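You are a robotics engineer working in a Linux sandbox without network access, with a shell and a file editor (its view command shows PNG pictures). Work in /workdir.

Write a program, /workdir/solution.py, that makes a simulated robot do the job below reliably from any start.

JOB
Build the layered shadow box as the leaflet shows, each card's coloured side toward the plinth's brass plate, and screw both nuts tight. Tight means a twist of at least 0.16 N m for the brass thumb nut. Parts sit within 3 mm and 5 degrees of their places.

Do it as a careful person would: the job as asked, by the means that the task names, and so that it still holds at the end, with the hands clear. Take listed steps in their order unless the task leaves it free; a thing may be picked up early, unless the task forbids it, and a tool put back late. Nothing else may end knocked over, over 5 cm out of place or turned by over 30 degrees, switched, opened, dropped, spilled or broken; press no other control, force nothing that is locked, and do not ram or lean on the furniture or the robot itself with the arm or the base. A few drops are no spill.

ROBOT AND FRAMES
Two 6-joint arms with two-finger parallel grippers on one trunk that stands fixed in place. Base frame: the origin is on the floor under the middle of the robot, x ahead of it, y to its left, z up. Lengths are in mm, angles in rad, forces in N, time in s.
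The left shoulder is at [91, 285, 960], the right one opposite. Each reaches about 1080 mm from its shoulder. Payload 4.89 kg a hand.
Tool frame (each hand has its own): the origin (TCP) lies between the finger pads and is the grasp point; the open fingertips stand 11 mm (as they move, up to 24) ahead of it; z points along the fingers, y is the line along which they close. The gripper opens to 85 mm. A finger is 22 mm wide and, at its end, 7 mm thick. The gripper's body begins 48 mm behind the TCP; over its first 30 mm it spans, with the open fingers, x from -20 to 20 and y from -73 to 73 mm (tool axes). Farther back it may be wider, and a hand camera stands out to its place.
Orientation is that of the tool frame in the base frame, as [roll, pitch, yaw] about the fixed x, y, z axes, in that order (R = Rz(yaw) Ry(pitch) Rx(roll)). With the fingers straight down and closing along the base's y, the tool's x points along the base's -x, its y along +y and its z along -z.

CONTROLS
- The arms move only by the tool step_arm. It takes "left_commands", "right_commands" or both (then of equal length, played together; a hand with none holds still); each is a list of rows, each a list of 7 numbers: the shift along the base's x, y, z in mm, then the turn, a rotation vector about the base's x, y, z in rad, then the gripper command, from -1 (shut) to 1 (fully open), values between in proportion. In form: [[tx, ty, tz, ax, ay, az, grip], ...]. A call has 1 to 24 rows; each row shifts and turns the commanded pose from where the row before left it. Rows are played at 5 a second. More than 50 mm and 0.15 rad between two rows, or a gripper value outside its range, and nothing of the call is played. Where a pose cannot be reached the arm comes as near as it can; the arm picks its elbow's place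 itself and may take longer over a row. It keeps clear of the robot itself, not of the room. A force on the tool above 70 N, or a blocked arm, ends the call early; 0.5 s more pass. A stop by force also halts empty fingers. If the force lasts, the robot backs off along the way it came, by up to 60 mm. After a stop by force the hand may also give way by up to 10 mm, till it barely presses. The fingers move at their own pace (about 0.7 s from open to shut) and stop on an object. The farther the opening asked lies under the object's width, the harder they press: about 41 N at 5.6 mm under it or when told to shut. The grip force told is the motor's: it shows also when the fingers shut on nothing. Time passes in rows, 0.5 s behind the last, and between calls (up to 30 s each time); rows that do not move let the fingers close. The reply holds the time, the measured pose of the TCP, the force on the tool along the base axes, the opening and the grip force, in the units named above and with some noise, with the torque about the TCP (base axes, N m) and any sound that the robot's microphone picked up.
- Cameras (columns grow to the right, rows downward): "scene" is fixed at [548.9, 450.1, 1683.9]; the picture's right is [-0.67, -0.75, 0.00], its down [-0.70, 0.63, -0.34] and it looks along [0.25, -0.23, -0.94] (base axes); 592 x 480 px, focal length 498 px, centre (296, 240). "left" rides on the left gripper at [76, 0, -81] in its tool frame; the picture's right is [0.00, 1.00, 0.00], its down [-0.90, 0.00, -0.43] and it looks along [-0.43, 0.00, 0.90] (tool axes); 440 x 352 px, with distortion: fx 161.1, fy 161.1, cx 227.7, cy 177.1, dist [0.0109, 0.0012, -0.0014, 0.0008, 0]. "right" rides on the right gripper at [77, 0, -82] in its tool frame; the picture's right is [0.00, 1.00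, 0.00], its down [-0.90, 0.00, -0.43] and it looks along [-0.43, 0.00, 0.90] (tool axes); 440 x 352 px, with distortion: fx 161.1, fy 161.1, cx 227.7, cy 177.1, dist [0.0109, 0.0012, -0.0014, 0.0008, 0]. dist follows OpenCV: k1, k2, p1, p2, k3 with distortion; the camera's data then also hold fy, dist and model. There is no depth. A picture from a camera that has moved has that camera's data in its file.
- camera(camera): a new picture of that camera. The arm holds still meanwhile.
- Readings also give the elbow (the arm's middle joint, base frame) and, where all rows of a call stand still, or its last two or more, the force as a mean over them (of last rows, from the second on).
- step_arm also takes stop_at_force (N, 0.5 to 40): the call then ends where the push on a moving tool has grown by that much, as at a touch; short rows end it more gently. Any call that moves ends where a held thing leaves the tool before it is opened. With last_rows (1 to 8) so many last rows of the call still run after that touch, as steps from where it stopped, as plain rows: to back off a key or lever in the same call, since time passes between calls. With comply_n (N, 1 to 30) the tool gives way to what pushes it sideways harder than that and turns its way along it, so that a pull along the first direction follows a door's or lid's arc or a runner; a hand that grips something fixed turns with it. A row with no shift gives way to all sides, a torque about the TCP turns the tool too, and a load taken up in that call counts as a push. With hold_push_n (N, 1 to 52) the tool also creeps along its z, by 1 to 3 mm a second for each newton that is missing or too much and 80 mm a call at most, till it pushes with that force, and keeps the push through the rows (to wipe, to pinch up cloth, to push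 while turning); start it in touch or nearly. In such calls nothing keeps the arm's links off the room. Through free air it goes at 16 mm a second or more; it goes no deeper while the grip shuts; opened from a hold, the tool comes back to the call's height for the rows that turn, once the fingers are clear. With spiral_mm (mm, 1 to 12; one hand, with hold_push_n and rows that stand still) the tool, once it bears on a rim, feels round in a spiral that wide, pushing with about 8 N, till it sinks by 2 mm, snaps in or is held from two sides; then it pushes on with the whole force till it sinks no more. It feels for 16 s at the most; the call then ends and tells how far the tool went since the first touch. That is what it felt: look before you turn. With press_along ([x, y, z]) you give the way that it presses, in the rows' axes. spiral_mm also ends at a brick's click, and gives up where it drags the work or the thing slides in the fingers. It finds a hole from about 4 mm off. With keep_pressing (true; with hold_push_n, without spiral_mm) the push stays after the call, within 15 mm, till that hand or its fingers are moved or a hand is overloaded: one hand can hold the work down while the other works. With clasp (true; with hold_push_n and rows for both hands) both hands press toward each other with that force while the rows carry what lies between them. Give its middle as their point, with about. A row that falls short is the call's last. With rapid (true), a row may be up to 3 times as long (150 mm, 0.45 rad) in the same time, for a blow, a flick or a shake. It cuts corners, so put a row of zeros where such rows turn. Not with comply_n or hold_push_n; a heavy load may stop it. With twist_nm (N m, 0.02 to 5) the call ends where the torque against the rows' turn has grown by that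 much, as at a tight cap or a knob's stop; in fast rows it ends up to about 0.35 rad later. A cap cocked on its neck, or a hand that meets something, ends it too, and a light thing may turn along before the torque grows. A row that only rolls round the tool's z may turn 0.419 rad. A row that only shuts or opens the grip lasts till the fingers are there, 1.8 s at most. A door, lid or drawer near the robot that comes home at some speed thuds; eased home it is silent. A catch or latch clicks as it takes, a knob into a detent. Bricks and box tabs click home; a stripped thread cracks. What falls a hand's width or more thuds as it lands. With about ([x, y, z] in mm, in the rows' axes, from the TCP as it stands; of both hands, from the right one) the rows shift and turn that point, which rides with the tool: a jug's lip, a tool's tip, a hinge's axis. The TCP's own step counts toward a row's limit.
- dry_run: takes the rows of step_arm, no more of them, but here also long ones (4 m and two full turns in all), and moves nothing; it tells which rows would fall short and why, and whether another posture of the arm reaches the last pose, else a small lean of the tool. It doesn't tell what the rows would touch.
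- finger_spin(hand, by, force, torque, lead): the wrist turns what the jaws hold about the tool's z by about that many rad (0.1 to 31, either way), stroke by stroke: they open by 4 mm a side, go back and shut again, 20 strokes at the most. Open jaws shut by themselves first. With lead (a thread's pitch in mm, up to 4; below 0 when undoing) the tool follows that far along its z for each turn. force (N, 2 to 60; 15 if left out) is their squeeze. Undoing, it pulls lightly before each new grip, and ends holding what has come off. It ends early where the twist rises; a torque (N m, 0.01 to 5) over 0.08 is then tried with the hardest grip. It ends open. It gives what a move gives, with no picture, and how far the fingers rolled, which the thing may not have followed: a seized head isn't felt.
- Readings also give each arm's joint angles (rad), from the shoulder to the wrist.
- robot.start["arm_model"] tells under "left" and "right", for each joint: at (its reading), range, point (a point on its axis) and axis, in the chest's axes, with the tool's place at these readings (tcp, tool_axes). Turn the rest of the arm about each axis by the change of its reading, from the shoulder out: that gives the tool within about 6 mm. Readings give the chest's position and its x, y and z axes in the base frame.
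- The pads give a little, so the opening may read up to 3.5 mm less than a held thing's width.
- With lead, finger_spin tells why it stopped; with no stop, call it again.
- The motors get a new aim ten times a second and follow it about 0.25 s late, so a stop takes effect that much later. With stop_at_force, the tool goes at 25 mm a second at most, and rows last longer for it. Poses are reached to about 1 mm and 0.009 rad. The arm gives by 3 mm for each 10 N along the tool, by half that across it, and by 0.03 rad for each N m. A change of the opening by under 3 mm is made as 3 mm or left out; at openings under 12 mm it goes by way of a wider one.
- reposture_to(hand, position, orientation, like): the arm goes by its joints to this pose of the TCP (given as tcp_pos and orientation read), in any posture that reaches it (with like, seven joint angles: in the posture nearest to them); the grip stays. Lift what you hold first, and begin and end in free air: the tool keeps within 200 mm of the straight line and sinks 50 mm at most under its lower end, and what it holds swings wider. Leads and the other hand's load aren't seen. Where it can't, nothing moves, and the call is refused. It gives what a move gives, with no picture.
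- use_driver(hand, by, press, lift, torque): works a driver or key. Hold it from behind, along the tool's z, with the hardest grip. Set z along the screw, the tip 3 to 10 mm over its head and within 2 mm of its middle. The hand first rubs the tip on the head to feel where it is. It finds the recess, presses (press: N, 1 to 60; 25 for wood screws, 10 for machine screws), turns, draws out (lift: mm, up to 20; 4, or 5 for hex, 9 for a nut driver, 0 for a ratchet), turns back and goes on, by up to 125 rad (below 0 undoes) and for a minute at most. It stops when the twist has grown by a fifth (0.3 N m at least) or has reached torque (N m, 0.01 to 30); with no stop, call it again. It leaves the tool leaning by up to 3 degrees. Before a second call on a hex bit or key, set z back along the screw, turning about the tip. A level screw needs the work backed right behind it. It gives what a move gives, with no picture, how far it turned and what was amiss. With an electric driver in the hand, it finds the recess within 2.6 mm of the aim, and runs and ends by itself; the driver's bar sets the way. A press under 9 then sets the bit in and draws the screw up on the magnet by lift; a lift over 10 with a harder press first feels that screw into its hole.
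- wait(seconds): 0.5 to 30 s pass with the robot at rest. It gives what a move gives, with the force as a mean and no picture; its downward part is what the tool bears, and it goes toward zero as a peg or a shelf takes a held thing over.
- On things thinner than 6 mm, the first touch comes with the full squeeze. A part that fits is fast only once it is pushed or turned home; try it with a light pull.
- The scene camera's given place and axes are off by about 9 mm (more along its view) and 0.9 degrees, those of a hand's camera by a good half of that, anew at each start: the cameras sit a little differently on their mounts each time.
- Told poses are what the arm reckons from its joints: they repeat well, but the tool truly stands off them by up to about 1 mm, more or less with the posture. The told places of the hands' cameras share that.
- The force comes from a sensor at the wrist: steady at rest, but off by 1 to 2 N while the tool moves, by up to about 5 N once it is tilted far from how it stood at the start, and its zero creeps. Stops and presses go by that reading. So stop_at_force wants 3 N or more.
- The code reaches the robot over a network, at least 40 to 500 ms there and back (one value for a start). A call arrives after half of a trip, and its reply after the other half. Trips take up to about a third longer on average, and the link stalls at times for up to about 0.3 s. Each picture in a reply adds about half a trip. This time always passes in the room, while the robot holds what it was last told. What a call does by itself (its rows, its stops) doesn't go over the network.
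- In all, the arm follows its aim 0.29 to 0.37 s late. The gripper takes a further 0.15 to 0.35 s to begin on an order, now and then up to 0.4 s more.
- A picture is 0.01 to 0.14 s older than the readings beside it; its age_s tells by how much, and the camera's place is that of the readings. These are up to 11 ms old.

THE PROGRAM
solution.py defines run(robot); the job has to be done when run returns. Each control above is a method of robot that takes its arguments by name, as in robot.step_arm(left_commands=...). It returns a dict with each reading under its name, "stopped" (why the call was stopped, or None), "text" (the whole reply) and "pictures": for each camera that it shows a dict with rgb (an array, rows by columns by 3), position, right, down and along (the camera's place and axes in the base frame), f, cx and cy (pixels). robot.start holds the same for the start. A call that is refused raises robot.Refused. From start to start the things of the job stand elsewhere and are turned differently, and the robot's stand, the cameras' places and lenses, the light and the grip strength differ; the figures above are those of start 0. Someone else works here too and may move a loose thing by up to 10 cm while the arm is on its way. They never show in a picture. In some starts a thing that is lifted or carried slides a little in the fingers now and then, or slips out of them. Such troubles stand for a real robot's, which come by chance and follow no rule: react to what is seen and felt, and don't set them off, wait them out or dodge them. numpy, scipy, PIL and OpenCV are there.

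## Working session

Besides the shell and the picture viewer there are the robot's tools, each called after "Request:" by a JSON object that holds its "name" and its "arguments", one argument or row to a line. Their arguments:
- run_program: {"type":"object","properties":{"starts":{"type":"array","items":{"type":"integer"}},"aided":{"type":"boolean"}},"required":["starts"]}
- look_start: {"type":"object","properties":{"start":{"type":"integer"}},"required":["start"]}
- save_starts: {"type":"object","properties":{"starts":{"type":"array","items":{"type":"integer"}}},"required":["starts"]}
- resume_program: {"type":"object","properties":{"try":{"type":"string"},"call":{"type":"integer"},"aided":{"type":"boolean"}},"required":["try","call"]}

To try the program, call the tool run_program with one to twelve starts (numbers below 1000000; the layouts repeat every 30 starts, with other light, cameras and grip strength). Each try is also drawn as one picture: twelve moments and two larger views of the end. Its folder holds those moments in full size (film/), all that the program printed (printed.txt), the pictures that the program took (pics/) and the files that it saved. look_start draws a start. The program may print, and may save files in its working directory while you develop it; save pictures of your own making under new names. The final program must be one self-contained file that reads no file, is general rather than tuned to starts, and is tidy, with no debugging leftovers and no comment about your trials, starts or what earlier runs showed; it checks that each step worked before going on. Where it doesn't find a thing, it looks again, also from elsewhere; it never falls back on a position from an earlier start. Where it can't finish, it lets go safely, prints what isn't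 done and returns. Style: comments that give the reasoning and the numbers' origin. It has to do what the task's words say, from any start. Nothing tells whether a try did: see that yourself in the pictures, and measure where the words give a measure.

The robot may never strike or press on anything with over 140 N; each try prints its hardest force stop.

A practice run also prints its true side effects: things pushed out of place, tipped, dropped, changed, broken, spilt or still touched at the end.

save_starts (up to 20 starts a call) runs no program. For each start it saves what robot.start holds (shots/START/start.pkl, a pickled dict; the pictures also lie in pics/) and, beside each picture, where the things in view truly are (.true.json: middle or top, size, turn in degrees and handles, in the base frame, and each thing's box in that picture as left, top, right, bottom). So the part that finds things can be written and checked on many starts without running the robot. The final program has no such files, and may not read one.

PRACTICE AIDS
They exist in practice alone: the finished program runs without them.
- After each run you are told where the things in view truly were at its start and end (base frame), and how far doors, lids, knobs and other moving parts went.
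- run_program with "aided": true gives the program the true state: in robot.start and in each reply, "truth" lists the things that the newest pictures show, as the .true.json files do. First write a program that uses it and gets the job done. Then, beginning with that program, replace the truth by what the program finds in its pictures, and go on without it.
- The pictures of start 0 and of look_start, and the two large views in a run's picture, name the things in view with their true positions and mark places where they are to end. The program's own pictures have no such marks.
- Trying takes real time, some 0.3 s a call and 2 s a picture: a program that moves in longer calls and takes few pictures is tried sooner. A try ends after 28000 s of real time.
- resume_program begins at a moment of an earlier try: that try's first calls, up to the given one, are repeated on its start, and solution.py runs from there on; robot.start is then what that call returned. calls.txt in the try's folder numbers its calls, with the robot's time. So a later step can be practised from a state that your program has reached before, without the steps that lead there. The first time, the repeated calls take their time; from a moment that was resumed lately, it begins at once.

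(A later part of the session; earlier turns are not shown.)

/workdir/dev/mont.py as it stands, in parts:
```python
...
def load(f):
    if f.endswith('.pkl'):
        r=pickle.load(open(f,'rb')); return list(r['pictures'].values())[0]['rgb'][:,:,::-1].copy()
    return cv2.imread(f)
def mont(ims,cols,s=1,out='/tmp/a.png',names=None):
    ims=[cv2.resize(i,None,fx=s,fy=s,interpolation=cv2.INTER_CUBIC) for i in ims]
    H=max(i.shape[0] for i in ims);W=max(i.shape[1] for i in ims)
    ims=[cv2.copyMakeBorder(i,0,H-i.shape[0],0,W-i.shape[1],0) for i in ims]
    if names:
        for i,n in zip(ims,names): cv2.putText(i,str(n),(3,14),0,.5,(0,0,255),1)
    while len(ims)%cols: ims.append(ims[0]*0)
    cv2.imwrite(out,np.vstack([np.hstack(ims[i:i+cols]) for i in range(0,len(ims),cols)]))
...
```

```bash
cd /workdir && cat src/c_job.py
```

```text
# ------------------------------------------------------------------------------- the scene


class World:
    """What is known of the things on the table, and the latest readings."""

    def __init__(self, robot):
        self.robot = robot
        self.readings = robot.start
        self.things = []
        self.built = {}             # parts on the plinth -> their poses in the plinth's frame
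        self.left, self.right = Arm(self, "left"), Arm(self, "right")

    def all(self, kind):
        return [thing for thing in self.things if thing.kind == kind]

    def one(self, kind):
        return self.all(kind)[0]

    @property
    def room_wall(self):
        return self.one("table").place[1] if self.all("table") else np.inf

    def put(self, thing, pose):
        """Note a thing's pose; what is built on the plinth goes with the plinth."""
        thing.pose = pose
        if thing.kind == "plinth":
            for part, seat in self.built.items():
                part.pose = pose @ seat

    @contextlib.contextmanager
    def supposing(self, poses):
        """Plan for a while as if these things had these poses."""
        real = {thing: thing.pose for thing in self.things}
        for thing, pose in poses.items():
            self.put(thing, pose)
        try:
            yield
        finally:
            for thing, pose in real.items():
                thing.pose = pose

    def obstacles(self, arm, *without):
        other = (self.right if arm is self.left else self.left).boxes()
        return Boxes.join([Boxes(other.frames[0], other.half + 15)]
                          + [thing.boxes for thing in self.things if thing not in without])


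# ------------------------------------------------------------------------------- grasps

OPEN = {"wall": 38.0, "card": 20.0, "roof": 30.0, "nut": 32.0}
LIFT = {"wall": 40.0, "card": 26.0, "roof": 30.0, "nut": 25.0}     # clears pin or holder


class Grasps:
    """One way, or an array of ways, to take a part.

    tool: the tool's pose in the part's frame as the part lies.
    hold: the part's pose in the tool's frame once the pads have squared it up.
    """

    def __init__(self, part, tool, hold, penalty):
        self.part, self.tool, self.hold, self.penalty = part, tool, hold, penalty

    def __getitem__(self, index):
        return Grasps(self.part, self.tool[index], self.hold[index], self.penalty[index])

    @property
    def pose(self):
        return self.part.pose @ self.tool

    @property
    def out(self):
        """From the grasp to where the fingers are clear of the part."""
        if self.part.kind == "nut":
            return -30 * self.pose[..., :3, 2]
        return (32 if self.part.kind == "card" else 48) * (self.pose @ self.hold)[..., :3, 2]

    @property
    def lift(self):
        up = Z if self.part.kind == "nut" else unit(self.out)
        return LIFT[self.part.kind] * up


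def top_grasps(part, deeper=0):
    """Grasps across the top of a wall, card or roof.

    The pads lie flat on both faces, so the tool may lean within the part's plane. That
    shortens the reach and keeps the forearm off the room's wall. A card also has 4 degrees
    of play in its holder, and tipping it toward the robot adds reach.
    """
    heading, height, depth, most, offsets, tips = {
        "card": (0, CARD_HEIGHT - 6, 10, 50, range(-45, 46, 15), (0, -3.5, 3.5)),
        "wall": (90, WALL_HEIGHT - 10, 14, 30, (0,), (0,)),
        "roof": (0, CREST_TOP - 12, 11, 20, (0,), (0,))}[part.kind]
    side, lean, offset, tip = np.array(list(itertools.product(
        (0, 180), range(-most, most + 1, 10), offsets, tips)), float).T
    tool = (turn(Z, heading + side) @ shift(offset, 0, height) @ turn(Y, lean) @ DOWN
            @ shift(0, 0, depth + deeper - fingertip(GRIP_WIDTH[part.kind])))
    return Grasps(part, turn(X, tip) @ tool, inv(tool),
                  0.12 * abs(lean) + 0.1 * abs(offset) + abs(tip))


def nut_grasps(nut, heading, lean=0.0, tip=0.0, aside=0.0, depth=6.5):
    """Grasps across a nut's head.

    The tool leans from the nut's axis about the closing line, and the closing line is tipped
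    out of the head's plane, which the squeeze makes good by tipping the nut. The head's
    middle lies `depth` inside the fingertips and `aside` of the pads' middle.
    """
    head = shift(0, 0, NUT_HEAD) @ turn(Z, heading)
    tool = turn(Y, lean) @ DOWN @ shift(-aside, 0, depth - fingertip(GRIP_WIDTH["nut"]))
    penalty = 0.05 * abs(lean) + 0.2 * abs(tip) + 0.2 * abs(aside) + 0.5 * abs(depth - 6.5)
    return Grasps(nut, head @ turn(X, tip) @ tool, inv(head @ tool), penalty + 0 * heading)


# ------------------------------------------------------------------------------- the job

HOVER = {"wall": ROD_TOP - PLINTH_TOP + 8, "card": WALL_HEIGHT + 9, "roof": 28.0, "nut": 19.0}


def wall_seat(end):
    return shift(end * WALL_X, 0, PLINTH_TOP) @ turn(Z, 90 + 90 * end)


def card_seat(layer):
    return shift(0, GROOVE_PITCH * (3 - layer), PLINTH_TOP)


def nut_seat(end):
    return shift(end * ROD_X, 0, PLINTH_TOP + WALL_HEIGHT + ROOF_THICKNESS)


ROOF_SEAT = shift(0, 0, PLINTH_TOP + WALL_HEIGHT)


def both(first, second):
    """Joint merit of two stages: a fault in either outweighs any ease."""
    faults = np.minimum(first, 0) + np.minimum(second, 0)
    return np.where(faults < 0, faults, first + second)


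class Job:
    def __init__(self, robot):
        self.world = World(robot)
        self.arm, self.helper = self.world.left, self.world.right
        self.sight = Sight(self.world)
        self.seats = {}             # walls, cards and roof -> their poses in the plinth's frame
        self.done = []

    @property
    def plinth(self):
        return self.world.one("plinth")

    # -- choosing

    def rate(self, stages, part):
        """Merit of each of several ways to handle the part, given as arrays of tool poses to
        pass. It is below zero for a way that touches something or is out of reach, and the
        lower the worse, so that a search can climb out."""
        spare = np.min([self.arm.spare(poses) for poses in stages], axis=0)
        gap = np.full(len(spare), -30.0)
        fixed = self.world.obstacles(self.arm, part)
        near = np.flatnonzero(spare > -30)
        for first in range(0, len(near), 200):
            some = near[first:first + 200]
            gap[some] = np.min([self.arm.boxes(poses[some], OPEN[part.kind]).gap(fixed, 10.0)
                                for poses in stages], axis=0)
        fault = np.minimum(gap - 1.0, 0) + 0.5 * np.minimum(spare, 0)
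        ease = 30 + 2 * np.minimum(gap, 3) + 0.5 * gap + 0.35 * np.minimum(spare, 25)
        return np.where(fault < 0, fault, ease)

    def rate_taking(self, grasps):
        poses = grasps.pose
        merit = self.rate([poses, shift(grasps.out) @ poses, shift(grasps.lift) @ poses],
                          grasps.part)
        return np.where(merit > 0, merit - grasps.penalty, merit)

    def choose_top_grasp(self, part, seats):
        """The best (merit, grasp, seat) for moving a wall, card or roof to one of the seats."""
        grasps = top_grasps(part)
        taking = self.rate_taking(grasps)
        options = []
        for seat in seats:
            over = shift(HOVER[part.kind] * Z) @ self.plinth.pose @ seat @ inv(grasps.hold)
            merit = both(taking, self.rate([over], part))
            options.append((merit.max(), grasps[np.argmax(merit)], seat))
        return max(options, key=lambda option: option[0])

    def choose_nut_grasp(self, nut, rests):
        """The best (merit, grasp, rest) for moving a nut to one of the resting poses.

        In a tight place the free grasps are few, so they are found by drawing grasps at
        random, again and again around the best so far.
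        """
        low, high = np.array([(0, -170, -15, -6, 2), (360, 170, 15, 6, 7.5)], float)
        dice = np.random.default_rng(0)
        numbers = dice.uniform(low, high, (3000, 5))
        for spread in (0.06, 0.04, 0.025, 0.015, 0.01, 0.0):
            grasps = nut_grasps(nut, *numbers.T)
            taking = self.rate_taking(grasps)
            grasps, numbers, taking = (a[np.argsort(-taking)[:150]] for a in (grasps, numbers, taking))
            setting = np.array([self.rate([shift(Z) @ rest @ inv(grasps.hold)], nut) for rest in rests])
            merit = both(taking, setting.max(0))
            best = np.argmax(merit)
            elite = numbers[np.argsort(-merit)[:25]]
            around = np.repeat(elite, 16, axis=0)
            around += spread * (high - low) * dice.normal(size=around.shape) * (1, 1, 3, 3, 3)
            around[:, 0] %= 360
            numbers = np.vstack([elite, np.clip(around, low, high)])
        return merit[best], grasps[best], rests[np.argmax(setting[:, best])]

    # -- taking and setting down

    def grip(self, grasp):
        """Look again from close by, and grip the part."""
        part, arm = grasp.part, self.arm
        arm.travel(shift(grasp.out) @ grasp.pose, OPEN[part.kind])
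        if not self.sight.confirm(part):
            raise Trouble(f"the {part.name} is not where it was")
        arm.settle(shift(grasp.out) @ grasp.pose, fingertip(GRIP_WIDTH[part.kind]) * Z)
        if arm.feel(-grasp.out, 6):
            raise Trouble(f"the fingers met something on their way to the {part.name}")
        arm.grip(0.0)
        if abs(arm.opening - GRIP_WIDTH[part.kind]) > 2:
            raise Trouble(f"the fingers closed to {arm.opening:.1f} mm on the {part.name}")
        arm.load, arm.hold = part, grasp.hold
        self.sight.note("gripped")

    def take(self, grasp):
        self.grip(grasp)
        self.arm.follow([shift(grasp.lift) @ self.arm.pose], step=10.0)
        self.sight.note("lifted")

    def hover(self, seat):
        """Bring the load over its seat, and correct by what the cameras show of both."""
        arm = self.arm

        def goal():
            return shift(HOVER[arm.load.kind] * Z) @ self.plinth.pose @ seat @ inv(arm.hold)

        arm.travel(goal())
        for _ in range(3):
            aimed = goal()
            self.sight.check_load()
            arm.settle(goal(), arm.hold[:3, 3])
            way, spin = between(aimed, goal())
            if norm(way) < 2 and norm(spin) < 1.5:
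                break

    def above_seat(self, seat):
        return self.arm.load.place[2] - (self.plinth.pose @ seat)[2, 3]

    def lower(self, seat, height, force, speed=25.0):
        """Lower the load to this height over its seat; returns whether it got there."""
        self.arm.feel((height - self.above_seat(seat)) * Z, force, speed)
        return self.above_seat(seat) < height + 1.5

    def feel_for_rod(self, spiral):
        """Press lightly and circle until the load's hole finds the rod."""
        self.arm.play(self.arm.rows() * 3, hold_push_n=6, spiral_mm=spiral,
                      press_along=[0, 0, -1])

    def let_go(self, seat, opening):
        part = self.arm.load
        self.arm.release(opening)
        self.world.built[part] = seat
        part.pose = self.plinth.pose @ seat
        self.back_off()

    def back_off(self, distance=35.0):
        """Draw the hand up, or up and back where straight up is out of reach."""
        pose = self.arm.pose
        goals = np.array([shift(distance * Z) @ pose, pose @ shift(-distance * Z)])
        self.arm.follow([goals[0] if self.arm.spare(goals)[0] > 0 else goals[1]], step=15.0)

    def attempt(self, what, step, part):
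        """Run a step until it works; after a mishap get clear and find the part again."""
        for _ in range(4):
            try:
                step()
                self.done.append(what)
                self.sight.note("done " + what)
                return
            except Trouble as trouble:
                print(f"{what}: {trouble}")
                self.recover(part)
        raise GiveUp(f"{what} failed four times")

    def recover(self, part):
        if self.arm.load is None:
            self.arm.grip(max(self.arm.opening, OPEN.get(part.kind, 40.0)))
            self.back_off()
            self.sight.find_again(part)
        else:
            self.back_off(15.0)

    # -- the walls

    def fit_wall(self, wall):
        seat = self.seats[wall]
        if self.arm.load is None:
            self.take(self.planned(wall, [seat])[0])
        self.hover(seat)
        for _ in range(4):
            if self.lower(seat, 1.0, 8) or self.above_seat(seat) < 8:
                break
            self.sight.note("caught")
            self.feel_for_rod(4)
        else:
            raise Trouble("the wall does not slide down its rod")
        # Left alone, a wall that stands on the rims of its dowel holes drops home.
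        self.let_go(seat, OPEN["wall"])
        self.sight.check_seated(wall)

    def planned(self, part, seats):
        merit, grasp, seat = self.choose_top_grasp(part, seats)
        if merit < 0:
            raise GiveUp(f"the {part.name} cannot be reached")
        return grasp, seat

    # -- the plinth

    def within_reach(self, pose):
        """Whether all that is left can be fitted to a plinth in this pose, with some reserve."""
        with self.world.supposing({self.plinth: shift(6 * X) @ pose}):
            return all(self.choose_top_grasp(part, [seat])[0] > 0
                       for part, seat in self.seats.items() if part not in self.world.built)

    def better_plinth_pose(self):
        """Where the plinth should stand, or None if it stands well enough.

        It has to face roughly toward or away from the robot, for the right hand to see the
        cards go in, and the grooves at its back must be within reach.
        """
        board = self.world.one("board").pose
        now = inv(board) @ self.plinth.pose
        askew = (yaw_of(now) + 90 + 180) % 360 - 180
        if min(abs(askew), 180 - abs(askew)) < 25 and self.within_reach(self.plinth.pose):
            return None
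        for x in np.arange(min(now[0, 3], 80), -40, -8):
            pose = board @ shift(x, 0, 0) @ turn(Z, -90 if abs(askew) < 120 else 90)
            if self.within_reach(pose):
                return pose
        raise GiveUp("there is no place for the plinth within reach")

    def plinth_way(self, goal):
        """Plinth poses to the goal: slide to where there is most room, turn, slide on."""
        start, world = self.plinth.pose, self.world
        fixed = Boxes.join([thing.boxes for thing in world.things if thing not in world.built
                            and thing.kind in ("holder", "pin", "card", "wall", "leaflet")])
        ways = []
        for x, y in itertools.product(range(-36, 25, 6), (-6, 0, 6)):
            arrive, leave = start.copy(), shift(x, y, 0) @ goal
            arrive[:3, 3] = leave[:3, 3]
            stops = [start, arrive, leave, goal] if norm(between(start, goal)[1]) > 10 else [start, goal]
            way = np.concatenate([sweep(a, b, 25.0)[1:] for a, b in zip(stops, stops[1:])])
            boxes = SOLIDS["plinth"].at(way)
            # Nudging the loose roof does no harm, as it is looked for again before it is taken.
            room = boxes.gap(fixed, 6.0).min() + 0.3 * boxes.gap(world.one("roof").boxes, 4.0).min()
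            ways.append((room - 0.01 * np.hypot(x, y), way))
        return max(ways, key=lambda option: option[0])[1]

    def drag_plinth(self, wall):
        """Slide the plinth to a better place; the wall on its rod and pegs is the handle."""
        arm = self.arm
        for _ in range(3):
            goal = self.better_plinth_pose()
            if goal is None:
                return
            way = self.plinth_way(goal) @ self.world.built[wall]
            grasps = top_grasps(wall, deeper=15)
            reach = np.min([arm.spare(pose @ grasps.tool) for pose in way], axis=0)
            merit = both(self.rate_taking(grasps), np.minimum(reach, 25))
            if merit.max() < 0:
                break
            self.grip(grasps[np.argmax(merit)])
            poses = [arm.pose, *(way @ inv(arm.hold))]
            rows = [row for a, b in zip(poses, poses[1:]) for row in arm.rows(*between(a, b), 6.0, 3.0)]
            stopped = arm.play(rows + arm.rows() * 2, stop_at_force=30)
            self.sight.note(f"dragged {stopped} {arm.reading('ft_force')} {arm.reading('wrist_torque')}")
            self.world.put(self.plinth, arm.pose @ arm.hold @ inv(self.world.built[wall]))
            arm.release(OPEN["wall"])
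            self.back_off(60.0)
            self.sight.find_again(self.plinth)
        if self.better_plinth_pose() is not None:
            raise GiveUp("the plinth cannot be brought within reach")

    # -- the cards

    def fit_card(self, card):
        seat, arm = self.seats[card], self.arm
        if arm.load is None:
            self.take(self.planned(card, [seat])[0])
        self.hover(seat)
        # The fingers do not fit between two cards, so they stop 3 mm over the walls' tops
        # and the card slides the last bit down its grooves.
        tips = carry(arm.pose, [(x, 0, fingertip(0)) for x in (-11, 11)])
        room = tips[:, 2].min() - (self.plinth.pose @ ROOF_SEAT)[2, 3] - 3
        if not self.lower(seat, self.above_seat(seat) - room, 6):
            arm.follow([shift((HOVER["card"] - self.above_seat(seat)) * Z) @ arm.pose], step=10.0)
            raise Trouble(f"the {card.name} does not go into its grooves")
        self.let_go(seat, 14.0)
        self.sight.check_seated(card)

    # -- the roof

    def fit_roof(self, roof):
        if self.arm.load is None:
            grasp, self.seats[roof] = self.planned(roof, [ROOF_SEAT, ROOF_SEAT @ turn(Z, 180)])
            self.take(grasp)
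        seat = self.seats[roof]
        self.hover(seat)
        for _ in range(3):
            # Slowly, and not quite down: landing flat on both walls gives a hard knock.
            if self.lower(seat, 3.0, 5, speed=6.0) or self.above_seat(seat) < 8:
                break
            self.sight.note("caught")
            self.feel_for_rod(3)
        else:
            raise Trouble("the roof does not slide down the rods")
        self.let_go(seat, OPEN["roof"])
        self.sight.check_seated(roof)

    # -- the nuts

    def spin_grasp(self, nut):
        """The best grasp along the nut's axis, as turning it needs, or None."""
        grasps = nut_grasps(nut, np.arange(0.0, 360, 10))
        merit = self.rate_taking(grasps) - Posture(1, grasps.pose).roll / 90
        return grasps[np.argmax(merit)] if tilt_of(nut.pose) < 8 and merit.max() > 35 else None

    def free_spot(self, nut):
        """An open place on the board from which the nut is easy to take."""
        board = self.world.one("board")
        grid = np.array([(x, y) for x in range(-140, 1, 20) for y in range(-200, 201, 20)])
        spots = np.array([board.pose @ shift(x, y, 0) for x, y in grid])
        fixed = self.world.obstacles(self.arm, nut, board, self.world.one("table"))
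        room = Boxes.of((-12, 12, -12, 12, 0, 120)).at(spots).gap(fixed, 70.0)
        reach = self.arm.spare(shift(30 * Z) @ spots @ DOWN)
        merit = room + np.minimum(reach, 40) - 0.1 * norm(grid - (-110, 0), axis=1)
        return spots[np.argmax(merit)]

    def plan_staging(self, nut):
        """The best (merit, grasp, rest) for moving a nut to the open, upright if possible.

        If the fingers can only get at its underside, it is first laid on its side with its
        top toward the robot, so that the next grasp can stand it up.
        """
        spot = self.free_spot(nut)
        plan = self.choose_nut_grasp(nut, spot @ turn(Z, np.arange(0, 360, 60)))
        if plan[0] < 0 and tilt_of(nut.pose) > 60:
            rolled = turn(Y, -90) @ turn(Z, np.arange(0, 360, 20)) @ shift(-NUT_HEAD * Z)
            plan = self.choose_nut_grasp(nut, spot @ shift(12 * Z) @ rolled)
        return plan

    def stage_nut(self, nut):
        """Move a nut that lies askew or in a tight place to the open."""
        merit, grasp, rest = self.plan_staging(nut)
        self.sight.note(f"stage {nut.place} merit {merit:.1f} pen {grasp.penalty:.1f}")
        if merit < 0:
            raise GiveUp("a nut lies where the fingers cannot get at it")
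        self.take(grasp)
        self.arm.travel(shift(25 * Z) @ rest @ inv(grasp.hold))
        self.sight.note("over spot")
        self.arm.feel(-24 * Z, 4, speed=15.0)
        self.arm.release(OPEN["nut"] + 4)
        nut.pose = rest
        self.arm.follow([self.arm.pose @ shift(-40 * Z)], step=15.0)
        self.sight.find_again(nut)

    def rescue_nuts(self):
        """Fetch the nuts that can be taken now but that the finished box would shut in."""
        finished = {part: self.plinth.pose @ seat for part, seat in self.seats.items()}
        for nut in self.world.all("nut"):
            with self.world.supposing(finished):
                later = self.plan_staging(nut)[0]
            if later < 80 and self.plan_staging(nut)[0] > max(later + 4, 70):
                self.attempt("moving a nut to the open", lambda: self.stage_nut(nut), nut)

    def fit_nut(self, nut, end):
        arm = self.arm
        if arm.load is None:
            for _ in range(4):
                grasp = self.spin_grasp(nut)
                if grasp:
                    break
                self.stage_nut(nut)
            else:
                raise Trouble("the nut does not come to stand upright")
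            self.take(grasp)
        # The nut is round, so the tool may come to the rod with any roll.
        seat = inv(self.plinth.pose) @ shift((self.plinth.pose @ nut_seat(end))[:3, 3])
        seat = seat @ inv(frame(np.zeros(3), Z, (inv(arm.hold) @ inv(DOWN))[:3, 0]))
        self.hover(seat)
        # The rod stands 12 mm over the roof, and the nut slips 6.5 mm onto it before it bites.
        for _ in range(3):
            self.lower(seat, 3.5, 3, speed=6.0)
            if self.above_seat(seat) < 8:
                break
            self.sight.note("caught")
            self.feel_for_rod(3)
        else:
            raise Trouble("the nut does not go onto its rod")
        arm.load = None
        self.world.built[nut] = seat
        for _ in range(4):
            reply = self.world.robot.finger_spin(hand="left", by=31, force=15, torque=0.22, lead=1.0)
            stopped = arm.take(reply)
            self.sight.note(f"spin {stopped} {reply['fingers rolled']}")
            if stopped:
                break
        arm.asked = OPEN["nut"]
        nut.pose = self.plinth.pose @ seat
        self.back_off()
        self.sight.check_seated(nut)

    # -- all of it

    def run(self):
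        world = self.world
        self.helper.travel(PARK)
        self.sight.survey()
        shoulder = Posture(1, DOWN[None]).shoulder
        ends = sorted((1, -1), key=lambda e: norm((self.plinth.pose @ wall_seat(e))[:3, 3] - shoulder))
        walls = sorted(world.all("wall"), key=lambda wall: wall.place[0])
        cards = sorted(world.all("card"), key=lambda card: LAYERS.index(card.name))
        roof = world.one("roof")
        self.seats = {**{wall: wall_seat(end) for wall, end in zip(walls, ends)},
                      **{card: card_seat(layer) for layer, card in enumerate(cards)},
                      roof: ROOF_SEAT}
        self.rescue_nuts()
        self.attempt("the first wall", lambda: self.fit_wall(walls[0]), walls[0])
        self.attempt("placing the plinth", lambda: self.drag_plinth(walls[0]), self.plinth)
        self.attempt("the second wall", lambda: self.fit_wall(walls[1]), walls[1])
        self.helper.travel(self.sight.watch_pose())
        for card in cards:
            self.attempt(f"the {card.name}", lambda: self.fit_card(card), card)
        self.helper.travel(PARK)
        self.rescue_nuts()
        self.attempt("the roof", lambda: self.fit_roof(roof), roof)
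        self.sight.find_nuts()
        for nut, end in zip(world.all("nut"), ends):
            self.attempt("a thumb nut", lambda: self.fit_nut(nut, end), nut)
        self.arm.travel(shift(600, 300, 1080) @ DOWN)


PARK = shift(480, -250, 1050) @ DOWN


def run(robot):
    job = Job(robot)
    try:
        job.run()
    except (GiveUp, Trouble) as reason:
        print(f"Stopped: {reason}. Done so far: {job.done}")
```

```bash
cd /workdir && cat dev/stub_sight.py; cat dev/mock.py; cat dev/mont.py; cat dev/meas.py
```

```text
import pickle
_print=print
def print(*a):
    with open('log.txt','a') as f: _print(*a,file=f)
    if str(a[0]).startswith('Stopped'): _print(*a)
_take=Arm.take
def take(self,reply):
    load=self.load; t0=self.world.readings['t']; p0=self.pose[:3,3]
    try: return _take(self,reply)
    except Slipped:
        print(f"  ## slip {load.name} call t {t0}..{reply['t']} from {p0} at {self.pose[:3,3]} {reply['stopped']}"); raise
    finally:
        if self.load and self.hand=='left' and 'truth' in reply:
            c=[t for t in reply['truth'] if t_kind(t)[1]==load.name]; h={'wall':101,'card':100,'roof':38,'nut':15}[load.kind]; mid=carry(load.pose,(0,0,h/2))
            if c:
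                t=min(c,key=lambda t:norm(t['centre']-mid)); off=self.pose[:3,:3].T@(t['centre']-mid); dt=t['tilt']-tilt_of(load.pose)
                key=np.r_[off,dt]
                if norm(key-getattr(self,'key',0))>2.2: print(f"  ## inhand t {reply['t']} {load.name} off(tool) {off} tilt {t['tilt']} vs {tilt_of(load.pose):.1f} tcp {self.pose[:3,3]}"); self.key=key
        elif self.hand=='left': self.key=0
Arm.take=take
np.set_printoptions(precision=1,suppress=True,linewidth=200)
NAMES={'yellow':'yellow card','pink':'pink card','purple':'purple card','blue':'blue card','green':'green card','black':'black card','pane':'clear pane'}
def t_kind(t):
    n=t['name']
    for k in ('plinth','wall','roof','nut'):
        if k in n: return k,k
    for k in NAMES:
        if k in n: return 'card',NAMES[k]
    return None,None
def t_pose(t):
    k,_=t_kind(t); h={'plinth':141,'wall':101,'card':100,'roof':38,'nut':15}[k]
    R=turn(Z,t['yaw'])
    c=np.array(t['centre'],float)
    if k=='nut' and t['tilt']>3:
        R=turn(X,-t['tilt']) if t['tilt']>80 and c[1]>515 else turn(Y,-t['tilt'])
    P=shift(c)@R@shift(0,0,-h/2)
    if t['tilt']<=3 and abs(P[2,3]-749)<1.1: P[2,3]=749
    if t['tilt']<=3 and abs(P[2,3]-740)<1.1: P[2,3]=740
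    return P
CAMERA=shift(76,0,-81)@frame(np.zeros(3),(-.431,0,.902),Y)
def aim(eye,target,up,above=15):
    """tool pose with the camera at eye and target `above` degrees over the picture's middle"""
    ahead=unit(np.asarray(target,float)-eye)
    return frame(eye,ahead,np.cross(ahead,up))@turn(X,-above)@inv(CAMERA)
class Sight:
    def __init__(s,world):
        s.w=world; s.n=0; s.seen={}; s.truth=list(world.robot.start.get('truth',[]))
        orig=world.robot.step_arm
    def shot(s,tag,cam='left'):
        r=s.w.robot.camera(camera=cam)
        d=dict(r); d['state']={k:v for k,v in s.w.readings.items() if k not in('pictures','text','truth')}
        d['things']=[(t.name,t.kind,t.pose.copy()) for t in s.w.things]; d['load']=s.w.left.load.name if s.w.left.load else None; d['hold']=s.w.left.hold
        pickle.dump(d,open(f'{s.n:03d}_{tag}_{cam}.pkl','wb')); s.n+=1
        s.truth=r['truth']; s.watch(); return r
    def match(s,th,truth=None):
        c=[t for t in (truth or s.truth) if t_kind(t)[1]==th.name]
        if th.kind in('wall','nut'):
            o=[x for x in s.w.all(th.kind) if x is not th]
            c=[t for t in c if not any(norm(t_pose(t)[:3,3]-x.place)<12 for x in o)]
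        return min(c,key=lambda t:norm(t_pose(t)[:3,3]-th.place)) if c else None
    def watch(s):
        for th in s.w.things:
            if th.kind in('plinth','wall','card','roof','nut') and th is not s.w.left.load:
                t=s.match(th)
                if t is None: continue
                key=(tuple(t['centre']),t['tilt'])
                if norm(t_pose(t)[:3,3]-th.place)>3 and s.seen.get(th)!=key:
                    print(f"  !! t={s.w.readings['t']} {th.name} expected {th.place} is",t['centre'],t['yaw'],t['tilt'])
                s.seen[th]=key
    def note(s,tag):
        a=s.w.left; x=''
        if a.load:
            t=s.match(a.load,s.w.readings.get('truth'))
            if t:
                h={'wall':101,'card':100,'roof':38,'nut':15}[a.load.kind]
                x=f"{a.load.name} off {np.array(t['centre'])-carry(a.load.pose,(0,0,h/2))} yaw {t['yaw']} tilt {t['tilt']}"
        print(f"t={s.w.readings['t']} {tag} tcp {a.pose[:3,3]} op {a.opening} {x}")
    def survey(s):
        w=s.w; a=w.left; T=list(w.robot.start['truth'])
        a.travel(aim(np.array([570,300,1160.]),(800,300,749),-X),0.0); T+=s.shot('over')['truth']
        y=[t for t in T if 'yellow' in t['name']][0]; B=shift(y['centre'][0],y['centre'][1]-182,749)
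        w.things=[Thing('board','board',B),Thing('table','table',B@shift(0,350,-9)),Thing('leaflet','leaflet',B@shift(190,2,-9)@turn(Y,30))]
        for x,yy in((-70,182),(0,182),(70,182),(140,182),(5,-182),(72,-182),(140,-182)): w.things.append(Thing('holder','holder',B@shift(x,yy,0)@turn(Z,-90)))
        s.add(T)
        for t in w.all('wall'): w.things.append(Thing('pin','pin',t.pose.copy()))
        for i,(e,t,u) in enumerate((((-220,110,270),(20,170,40),-X),((-20,60,300),(30,200,0),Y),((-200,0,230),(60,0,10),-X),((-20,-40,300),(0,-190,0),-Y),((-220,-120,270),(0,-170,40),-X))):
            a.travel(aim(carry(B,e),carry(B,t),u)); s.add(s.shot('survey')['truth'])
    def add(s,T):
        for t in T:
            k,n=t_kind(t)
            if k and not any(x.name==n and (k not in('wall','nut') or norm(x.place-t_pose(t)[:3,3])<12) for x in s.w.things) and len([x for x in s.w.things if x.name==n])<2: s.w.things.append(Thing(n,k,t_pose(t)))
    def confirm(s,part):
        s.shot('confirm_'+part.kind); t=s.match(part)
        return t is not None and norm(t_pose(t)[:3,3]-part.place)<3
    def check_load(s):
        a=s.w.left; s.shot('hover_'+a.load.kind)
        t=s.match(a.load); h={'wall':101,'card':100,'roof':38,'nut':15}[a.load.kind]
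        if a.load.kind=='card': s.shot('hover_card','right')
        p=s.match(s.w.one('plinth'))
        if p and norm(t_pose(p)[:3,3]-s.w.one('plinth').place)>2: s.w.put(s.w.one('plinth'),t_pose(p))
        s.note('hover')
        if t:
            off=np.array(t['centre'])-carry(a.load.pose,(0,0,h/2))
            if norm(off)>1.8:
                off=a.pose[:3,:3].T@off; off[1]=0; a.hold=shift(off)@a.hold; a.load.pose=a.pose@a.hold; print('  !! slid',off,t['tilt'])
    def check_seated(s,part):
        s.shot('seated_'+part.kind); t=s.match(part); print('   seated',part.name,t and (t['centre'],t['yaw'],t['tilt']))
    def find_again(s,part):
        a=s.w.left; B=s.w.one('board').pose
        c=np.clip(carry(inv(B),part.place),(-150,-150,0),(60,120,0))
        a.travel(aim(carry(B,c+(-120,0,290)),part.place,-X)); s.shot('again_'+part.kind); t=s.match(part)
        if t is None: s.shot('again','scene'); t=s.match(part)
        if t is None: raise GiveUp('lost')
        print('   found',part.name,t['centre'],t['yaw'],t['tilt'])
        if t['tilt']>10 and part.kind!='nut': s.shot('fallen','scene'); raise GiveUp('fallen')
        part.pose=t_pose(t)
    def find_nuts(s):
        for n in s.w.all('nut'): s.find_again(n)
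    def watch_pose(s):
        p=s.w.one('plinth').place
        return aim(p+(-320,-110,190),p+(0,0,130),Z,20)
"""kinematic mock robot, for testing the planning offline"""
import sys,pickle,json,glob,time,numpy as np
from scipy.spatial.transform import Rotation as Rot
def truth_of(s):
    T={}
    for f in glob.glob(f'/workdir/shots/{s}/pics/*.true.json'):
        for t in json.load(open(f))['things']: T[(t['name'],tuple(t['centre']))]=t
    return list(T.values())
class Mock:
    class Refused(Exception): pass
    def __init__(s,n,g):
        s.start=pickle.load(open(f'/workdir/shots/{n}/start.pkl','rb')); s.start['truth']=truth_of(n); s.st={k:v for k,v in s.start.items() if k!='pictures'}; s.g=g; s.calls=0; s.width=None
    def step_arm(s,left_commands=None,right_commands=None,**k):
        s.calls+=1; st=dict(s.st)
        for h,rows in(('left',left_commands),('right',right_commands)):
            if not rows: continue
            assert len(rows)<=24
            p=np.array(st[h+'_tcp_pos'],float); R=Rot.from_euler('xyz',st[h+'_orientation'])
            for r in rows:
                assert np.linalg.norm(r[:3])<=50 and np.linalg.norm(r[3:6])<=.15 and -1<=r[6]<=1
                p+=r[:3]; R=Rot.from_rotvec(r[3:6])*R
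            st[h+'_tcp_pos']=list(p); st[h+'_orientation']=list(R.as_euler('xyz')); w=42.5*(rows[-1][6]+1)
            if h=='left':
                if w>0: s.held=None
                elif st['left_opening']>0 and s.width: s.held=s.width; s.width=None
                w=max(w,getattr(s,'held',None) or 0)
            st[h+'_opening']=w; st['t']=round(st['t']+len(rows)*.2+.9,1)
        s.st=st; return st
    def finger_spin(s,**k):
        st=dict(s.st); st['stopped']='the twist at the wrist rose to the torque asked for'; st['fingers rolled']=36; s.st['left_opening']=st['left_opening']=35; s.st['t']+=140; return st
if __name__=='__main__':
    g={}; exec(open('/workdir/src/a_base.py').read()+open('/workdir/dev/stub_sight.py').read()+open('/workdir/src/c_job.py').read(),g)
    S=g['Sight']; V=len(sys.argv)<3
    S.shot=lambda s,*a:{'truth':s.w.robot.start['truth']}
    def confirm(s,p): s.w.robot.width=g['GRIP_WIDTH'][p.kind]; return True
    S.confirm=confirm; S.check_load=lambda s:None; S.check_seated=lambda s,p:None; S.find_again=lambda s,p:print('   staged',p.place,round(g['tilt_of'](p.pose))) if s.w.left.asked==36 and s.w.robot.staged else None; S.find_nuts=lambda s:None
    def note(s,tag):
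        a=s.w.left
        if tag.startswith(('stage','dragged')): print('  ',tag,s.w.one('plinth').place if 'drag' in tag else '', a.pose[:3,3] if 'drag' in tag else len(s.w.built))
        if tag=='gripped':
            s.w.robot.staged=a.load.kind=='nut'
            if V: print(f"  t={s.w.readings['t']} {a.load.name} tcp {a.pose[:3,3]} z {a.pose[:3,2]*10} x {a.pose[:3,0]} spare {a.spare(a.pose[None])}")
    S.note=note
    for n in sys.argv[1:]:
        t=time.time(); m=Mock(int(n),g); m.staged=False; print('== start',n); g['run'](m); print('   sim',m.st['t'],'calls',m.calls,'cpu',round(time.time()-t,1))
import sys,cv2,numpy as np,pickle
def load(f):
    if f.endswith('.pkl'):
        r=pickle.load(open(f,'rb')); return list(r['pictures'].values())[0]['rgb'][:,:,::-1].copy()
    return cv2.imread(f)
def mont(ims,cols,s=1,out='/tmp/a.png',names=None):
    ims=[cv2.resize(i,None,fx=s,fy=s,interpolation=cv2.INTER_CUBIC) for i in ims]
    H=max(i.shape[0] for i in ims);W=max(i.shape[1] for i in ims)
    ims=[cv2.copyMakeBorder(i,0,H-i.shape[0],0,W-i.shape[1],0) for i in ims]
    if names:
        for i,n in zip(ims,names): cv2.putText(i,str(n),(3,14),0,.5,(0,0,255),1)
    while len(ims)%cols: ims.append(ims[0]*0)
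    cv2.imwrite(out,np.vstack([np.hstack(ims[i:i+cols]) for i in range(0,len(ims),cols)]))
if __name__=='__main__':
    mont([load(f) for f in sys.argv[4:]],int(sys.argv[2]),float(sys.argv[3]),sys.argv[1],[f.split('/')[-1] for f in sys.argv[4:]])
import numpy as np, cv2, pickle, sys
from scipy.spatial.transform import Rotation as Rot
from scipy.optimize import least_squares
from scipy.ndimage import map_coordinates
np.set_printoptions(precision=2,suppress=True,linewidth=150)
class V:
    def __init__(s,f):
        r=pickle.load(open(f,'rb')); c=list(r['pictures'].values())[0]; s.c=c; s.name=f
        s.im=c['rgb'].astype(np.float32); s.p0=np.array(c['position']); 
        M=np.array([c['right'],c['down'],c['along']]).T; u,_,vt=np.linalg.svd(M); s.R0=u@vt
        s.set(np.zeros(6))
    def set(s,d,e=np.zeros(3)):
        s.p=s.p0+s.R0@d[:3]+e; s.R=s.R0@Rot.from_rotvec(np.radians(d[3:])).as_matrix()
    def proj(s,X):
        q=(np.asarray(X,float)-s.p)@s.R; z=np.maximum(q[...,2],1e-3); x=q[...,0]/z;y=q[...,1]/z
        k1,k2,p1,p2,k3=s.c['dist']; r2=x*x+y*y; g=1+k1*r2+k2*r2*r2
        return np.stack([s.c['cx']+s.c['f']*(x*g+2*p1*x*y+p2*(r2+2*x*x)),s.c['cy']+s.c['fy']*(y*g+p1*(r2+2*y*y)+2*p2*x*y)],-1)
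    def samp(s,uv):
        return np.stack([map_coordinates(s.im[...,k],[uv[...,1],uv[...,0]],order=3,cval=0) for k in range(3)],-1)
    def rect(s,o,a,b,w,h,res,grid=10):
        gx,gy=np.meshgrid(np.arange(-w,w,res),np.arange(-h,h,res))
        X=np.array(o,float)+gx[...,None]*np.array(a)+gy[...,None]*np.array(b)
        im=np.clip(s.samp(s.proj(X)),0,255).astype(np.uint8)[...,::-1].copy()
        for g in range(-int(w//grid)*grid,int(w)+1,grid):
            for gg in range(-int(h//grid)*grid,int(h)+1,grid):
                cv2.drawMarker(im,(round((g+w)/res),round((gg+h)/res)),(0,0,255) if g and gg else (255,0,0),cv2.MARKER_CROSS,5,1)
        return im
def rectedges(c,hx,hy,z):
    P=[np.array([c[0]+sx*hx,c[1]+sy*hy,z]) for sx,sy in((-1,-1),(1,-1),(1,1),(-1,1))]
    return [(P[i],P[(i+1)%4]) for i in range(4)]
def model(q):
    E=[]
    E+=rectedges((855,255),62,88,749+q[0])
    E+=rectedges((694,255),62,88,749+q[1])
    E+=rectedges((790,255),180,255,749)
    a=rectedges((719,73),10,56,850); E+=[a[1]]; E+=[(np.array([729,y,850]),np.array([718,y,850])) for y in(17,129)]
    a=rectedges((659,73),10,56,850); E+=[a[3]]; E+=[(np.array([649,y,850]),np.array([660,y,850])) for y in(17,129)]
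    return E
def pts(q):
    X=[];T=[]
    for a,b in model(q):
        n=max(3,int(np.linalg.norm(b-a)/5)) if np.linalg.norm(b-a)>20 else 6
        n=min(n,24)
        for t in (np.arange(n)+1)/(n+1): X.append(a+t*(b-a));T.append((b-a)/np.linalg.norm(b-a))
    return np.array(X),np.array(T)
if __name__=='__main__':
    Vs=[V(f'runs/005_start0/v{i}.pkl') for i in range(17)]+[V(f'runs/004_start0/v{i}.pkl') for i in range(7,16)]
    x=np.r_[np.zeros(6),16,8.,np.zeros(3*len(Vs))]
    def setx(x):
        for i,v in enumerate(Vs): v.set(x[:6],x[8+3*i:11+3*i])
    for it,rng in enumerate([10,8,6,4,3,2,2,1.5,1.5]):
        setx(x); X,T=pts(x[6:8]); M=[]
        for v in Vs:
            u=v.proj(X); t=v.proj(X+T*.5)-u; t/=np.linalg.norm(t,axis=1)[:,None]+1e-9; n=np.c_[-t[:,1],t[:,0]]
            ok=(u[:,0]>12)&(u[:,0]<428)&(u[:,1]>12)&(u[:,1]<205)&(((X-v.p)@v.R)[:,2]>20)
            s=np.arange(-rng-1,rng+1.01,.25); idx=np.where(ok)[0]
            pr=v.samp(u[idx,None]+s[None,:,None]*n[idx,None]); g=np.linalg.norm(pr[:,4:]-pr[:,:-4],axis=2); s=s[2:-2]
            k=g.argmax(1); good=(k>0)&(k<len(s)-1)&(g.max(1)>15); k=np.clip(k,1,len(s)-2); r=np.arange(len(k))
            a,b,c=g[r,k-1],g[r,k],g[r,k+1]; off=s[k]+.25*.5*(a-c)/(a-2*b+c-1e-9)
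            M.append((idx[good],(u[idx]+off[:,None]*n[idx])[good],n[idx][good]))
        def res(x):
            setx(x); X,_=pts(x[6:8])
            return np.concatenate([((v.proj(X[i])-u)*n).sum(1) for v,(i,u,n) in zip(Vs,M)]+[x[8:]*(1 if it>4 else 10)])
        o=least_squares(res,x,loss='cauchy',f_scale=rng/5,max_nfev=10); x=o.x; print(rng,x[:8],np.median(abs(o.fun)),len(o.fun))
    print(x[8:].reshape(-1,3).T)
    setx(x); pickle.dump({v.name:(v.p,v.R) for v in Vs},open('/tmp/cal0.pkl','wb'))
```

```bash
cd /workdir && ls runs/011_start38 | head -80 | tr '\n' ' '; python dev/mont.py /tmp/a.png 3 1.25 runs/011_start38/00[0-5]*.pkl
```

```text
000_over_left.pkl 001_survey_left.pkl 002_survey_left.pkl 003_survey_left.pkl 004_survey_left.pkl 005_survey_left.pkl 006_confirm_wall_left.pkl 007_hover_wall_left.pkl 008_seated_wall_left.pkl 009_confirm_wall_left.pkl 010_hover_wall_left.pkl 011_seated_wall_left.pkl 012_confirm_card_left.pkl 013_hover_card_left.pkl 014_hover_card_right.pkl 015_seated_card_left.pkl 016_confirm_card_left.pkl 017_hover_card_left.pkl 018_hover_card_right.pkl 019_seated_card_left.pkl 020_confirm_card_left.pkl 021_hover_card_left.pkl 022_hover_card_right.pkl 023_seated_card_left.pkl 024_confirm_card_left.pkl 025_hover_card_left.pkl 026_hover_card_right.pkl 027_seated_card_left.pkl 028_confirm_card_left.pkl 029_hover_card_left.pkl 030_hover_card_right.pkl 031_seated_card_left.pkl 032_confirm_card_left.pkl 033_hover_card_left.pkl 034_hover_card_right.pkl 035_seated_card_left.pkl 036_confirm_card_left.pkl 037_hover_card_left.pkl 038_hover_card_right.pkl 039_seated_card_left.pkl 040_confirm_roof_left.pkl 041_hover_roof_left.pkl 042_seated_roof_left.pkl 043_again_nut_left.pkl 044_again_nut_left.pkl 045_confirm_nut_left.pkl 046_again_nut_left.pkl 047_confirm_nut_left.pkl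 048_hover_nut_left.pkl 049_seated_nut_left.pkl 050_confirm_nut_left.pkl 051_again_nut_left.pkl 052_confirm_nut_left.pkl 053_hover_nut_left.pkl 054_seated_nut_left.pkl calls.txt film film.png log.txt pics printed.txt solution.py 
```

View /tmp/a.png

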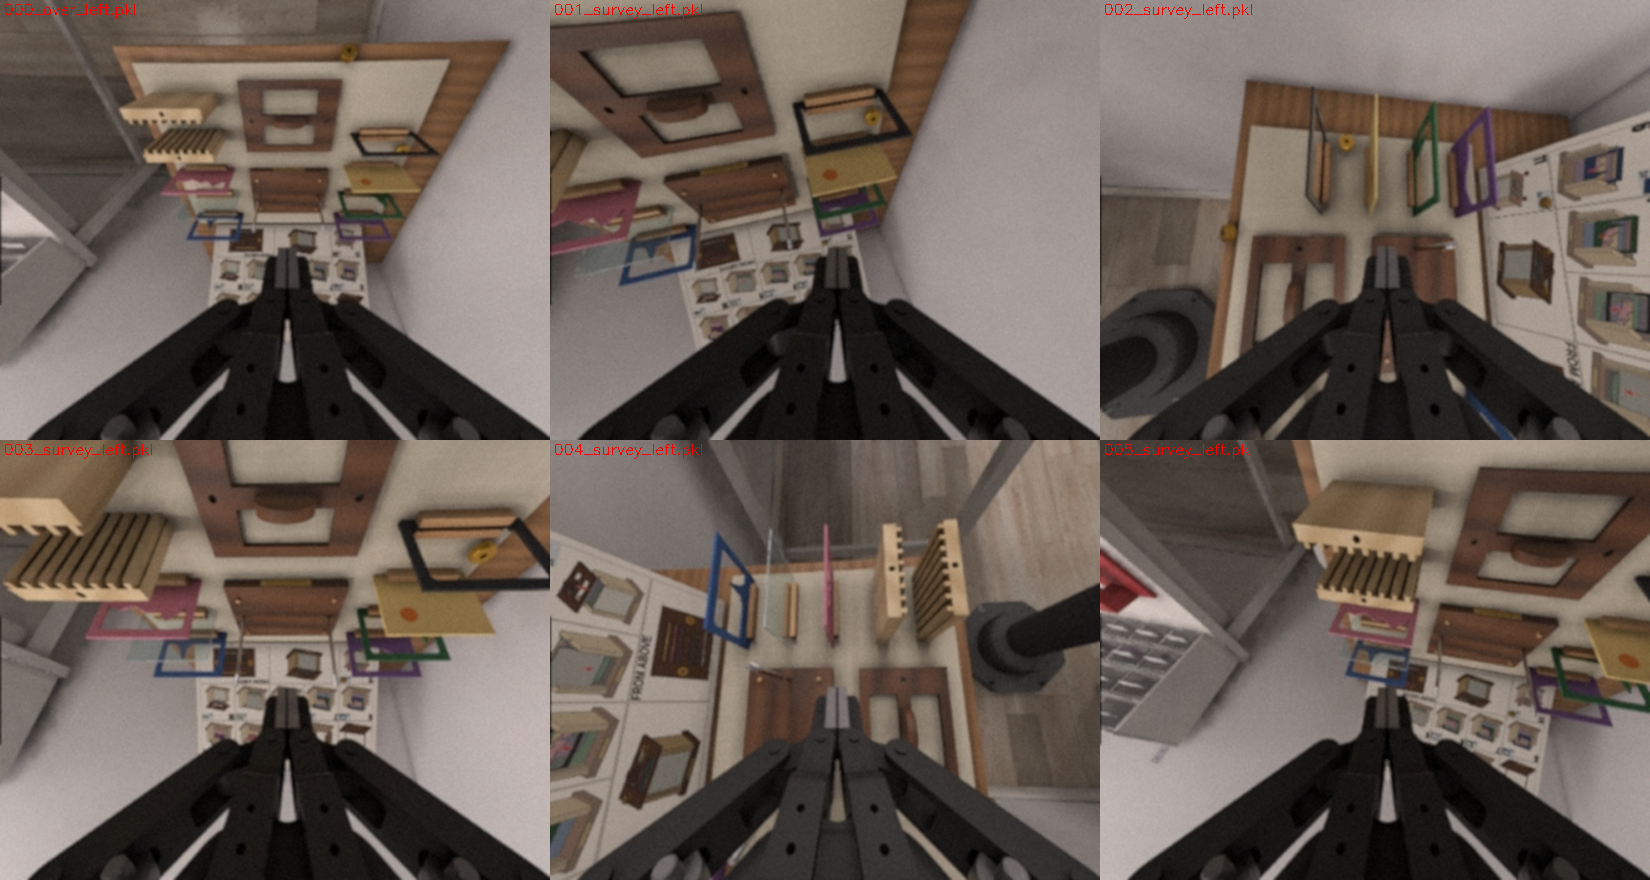

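```bash
cd /workdir && python - <<'E'
import sys,glob; sys.path.insert(0,'dev')
from mont import *
fs=sorted(glob.glob('runs/01[01]_start*/000_over_left.pkl'))
mont([load(f)[:250,40:420] for f in fs],4,1.1,'/tmp/a.png',[f.split('/')[1] for f in fs])
E
```

```text
(no output)
```

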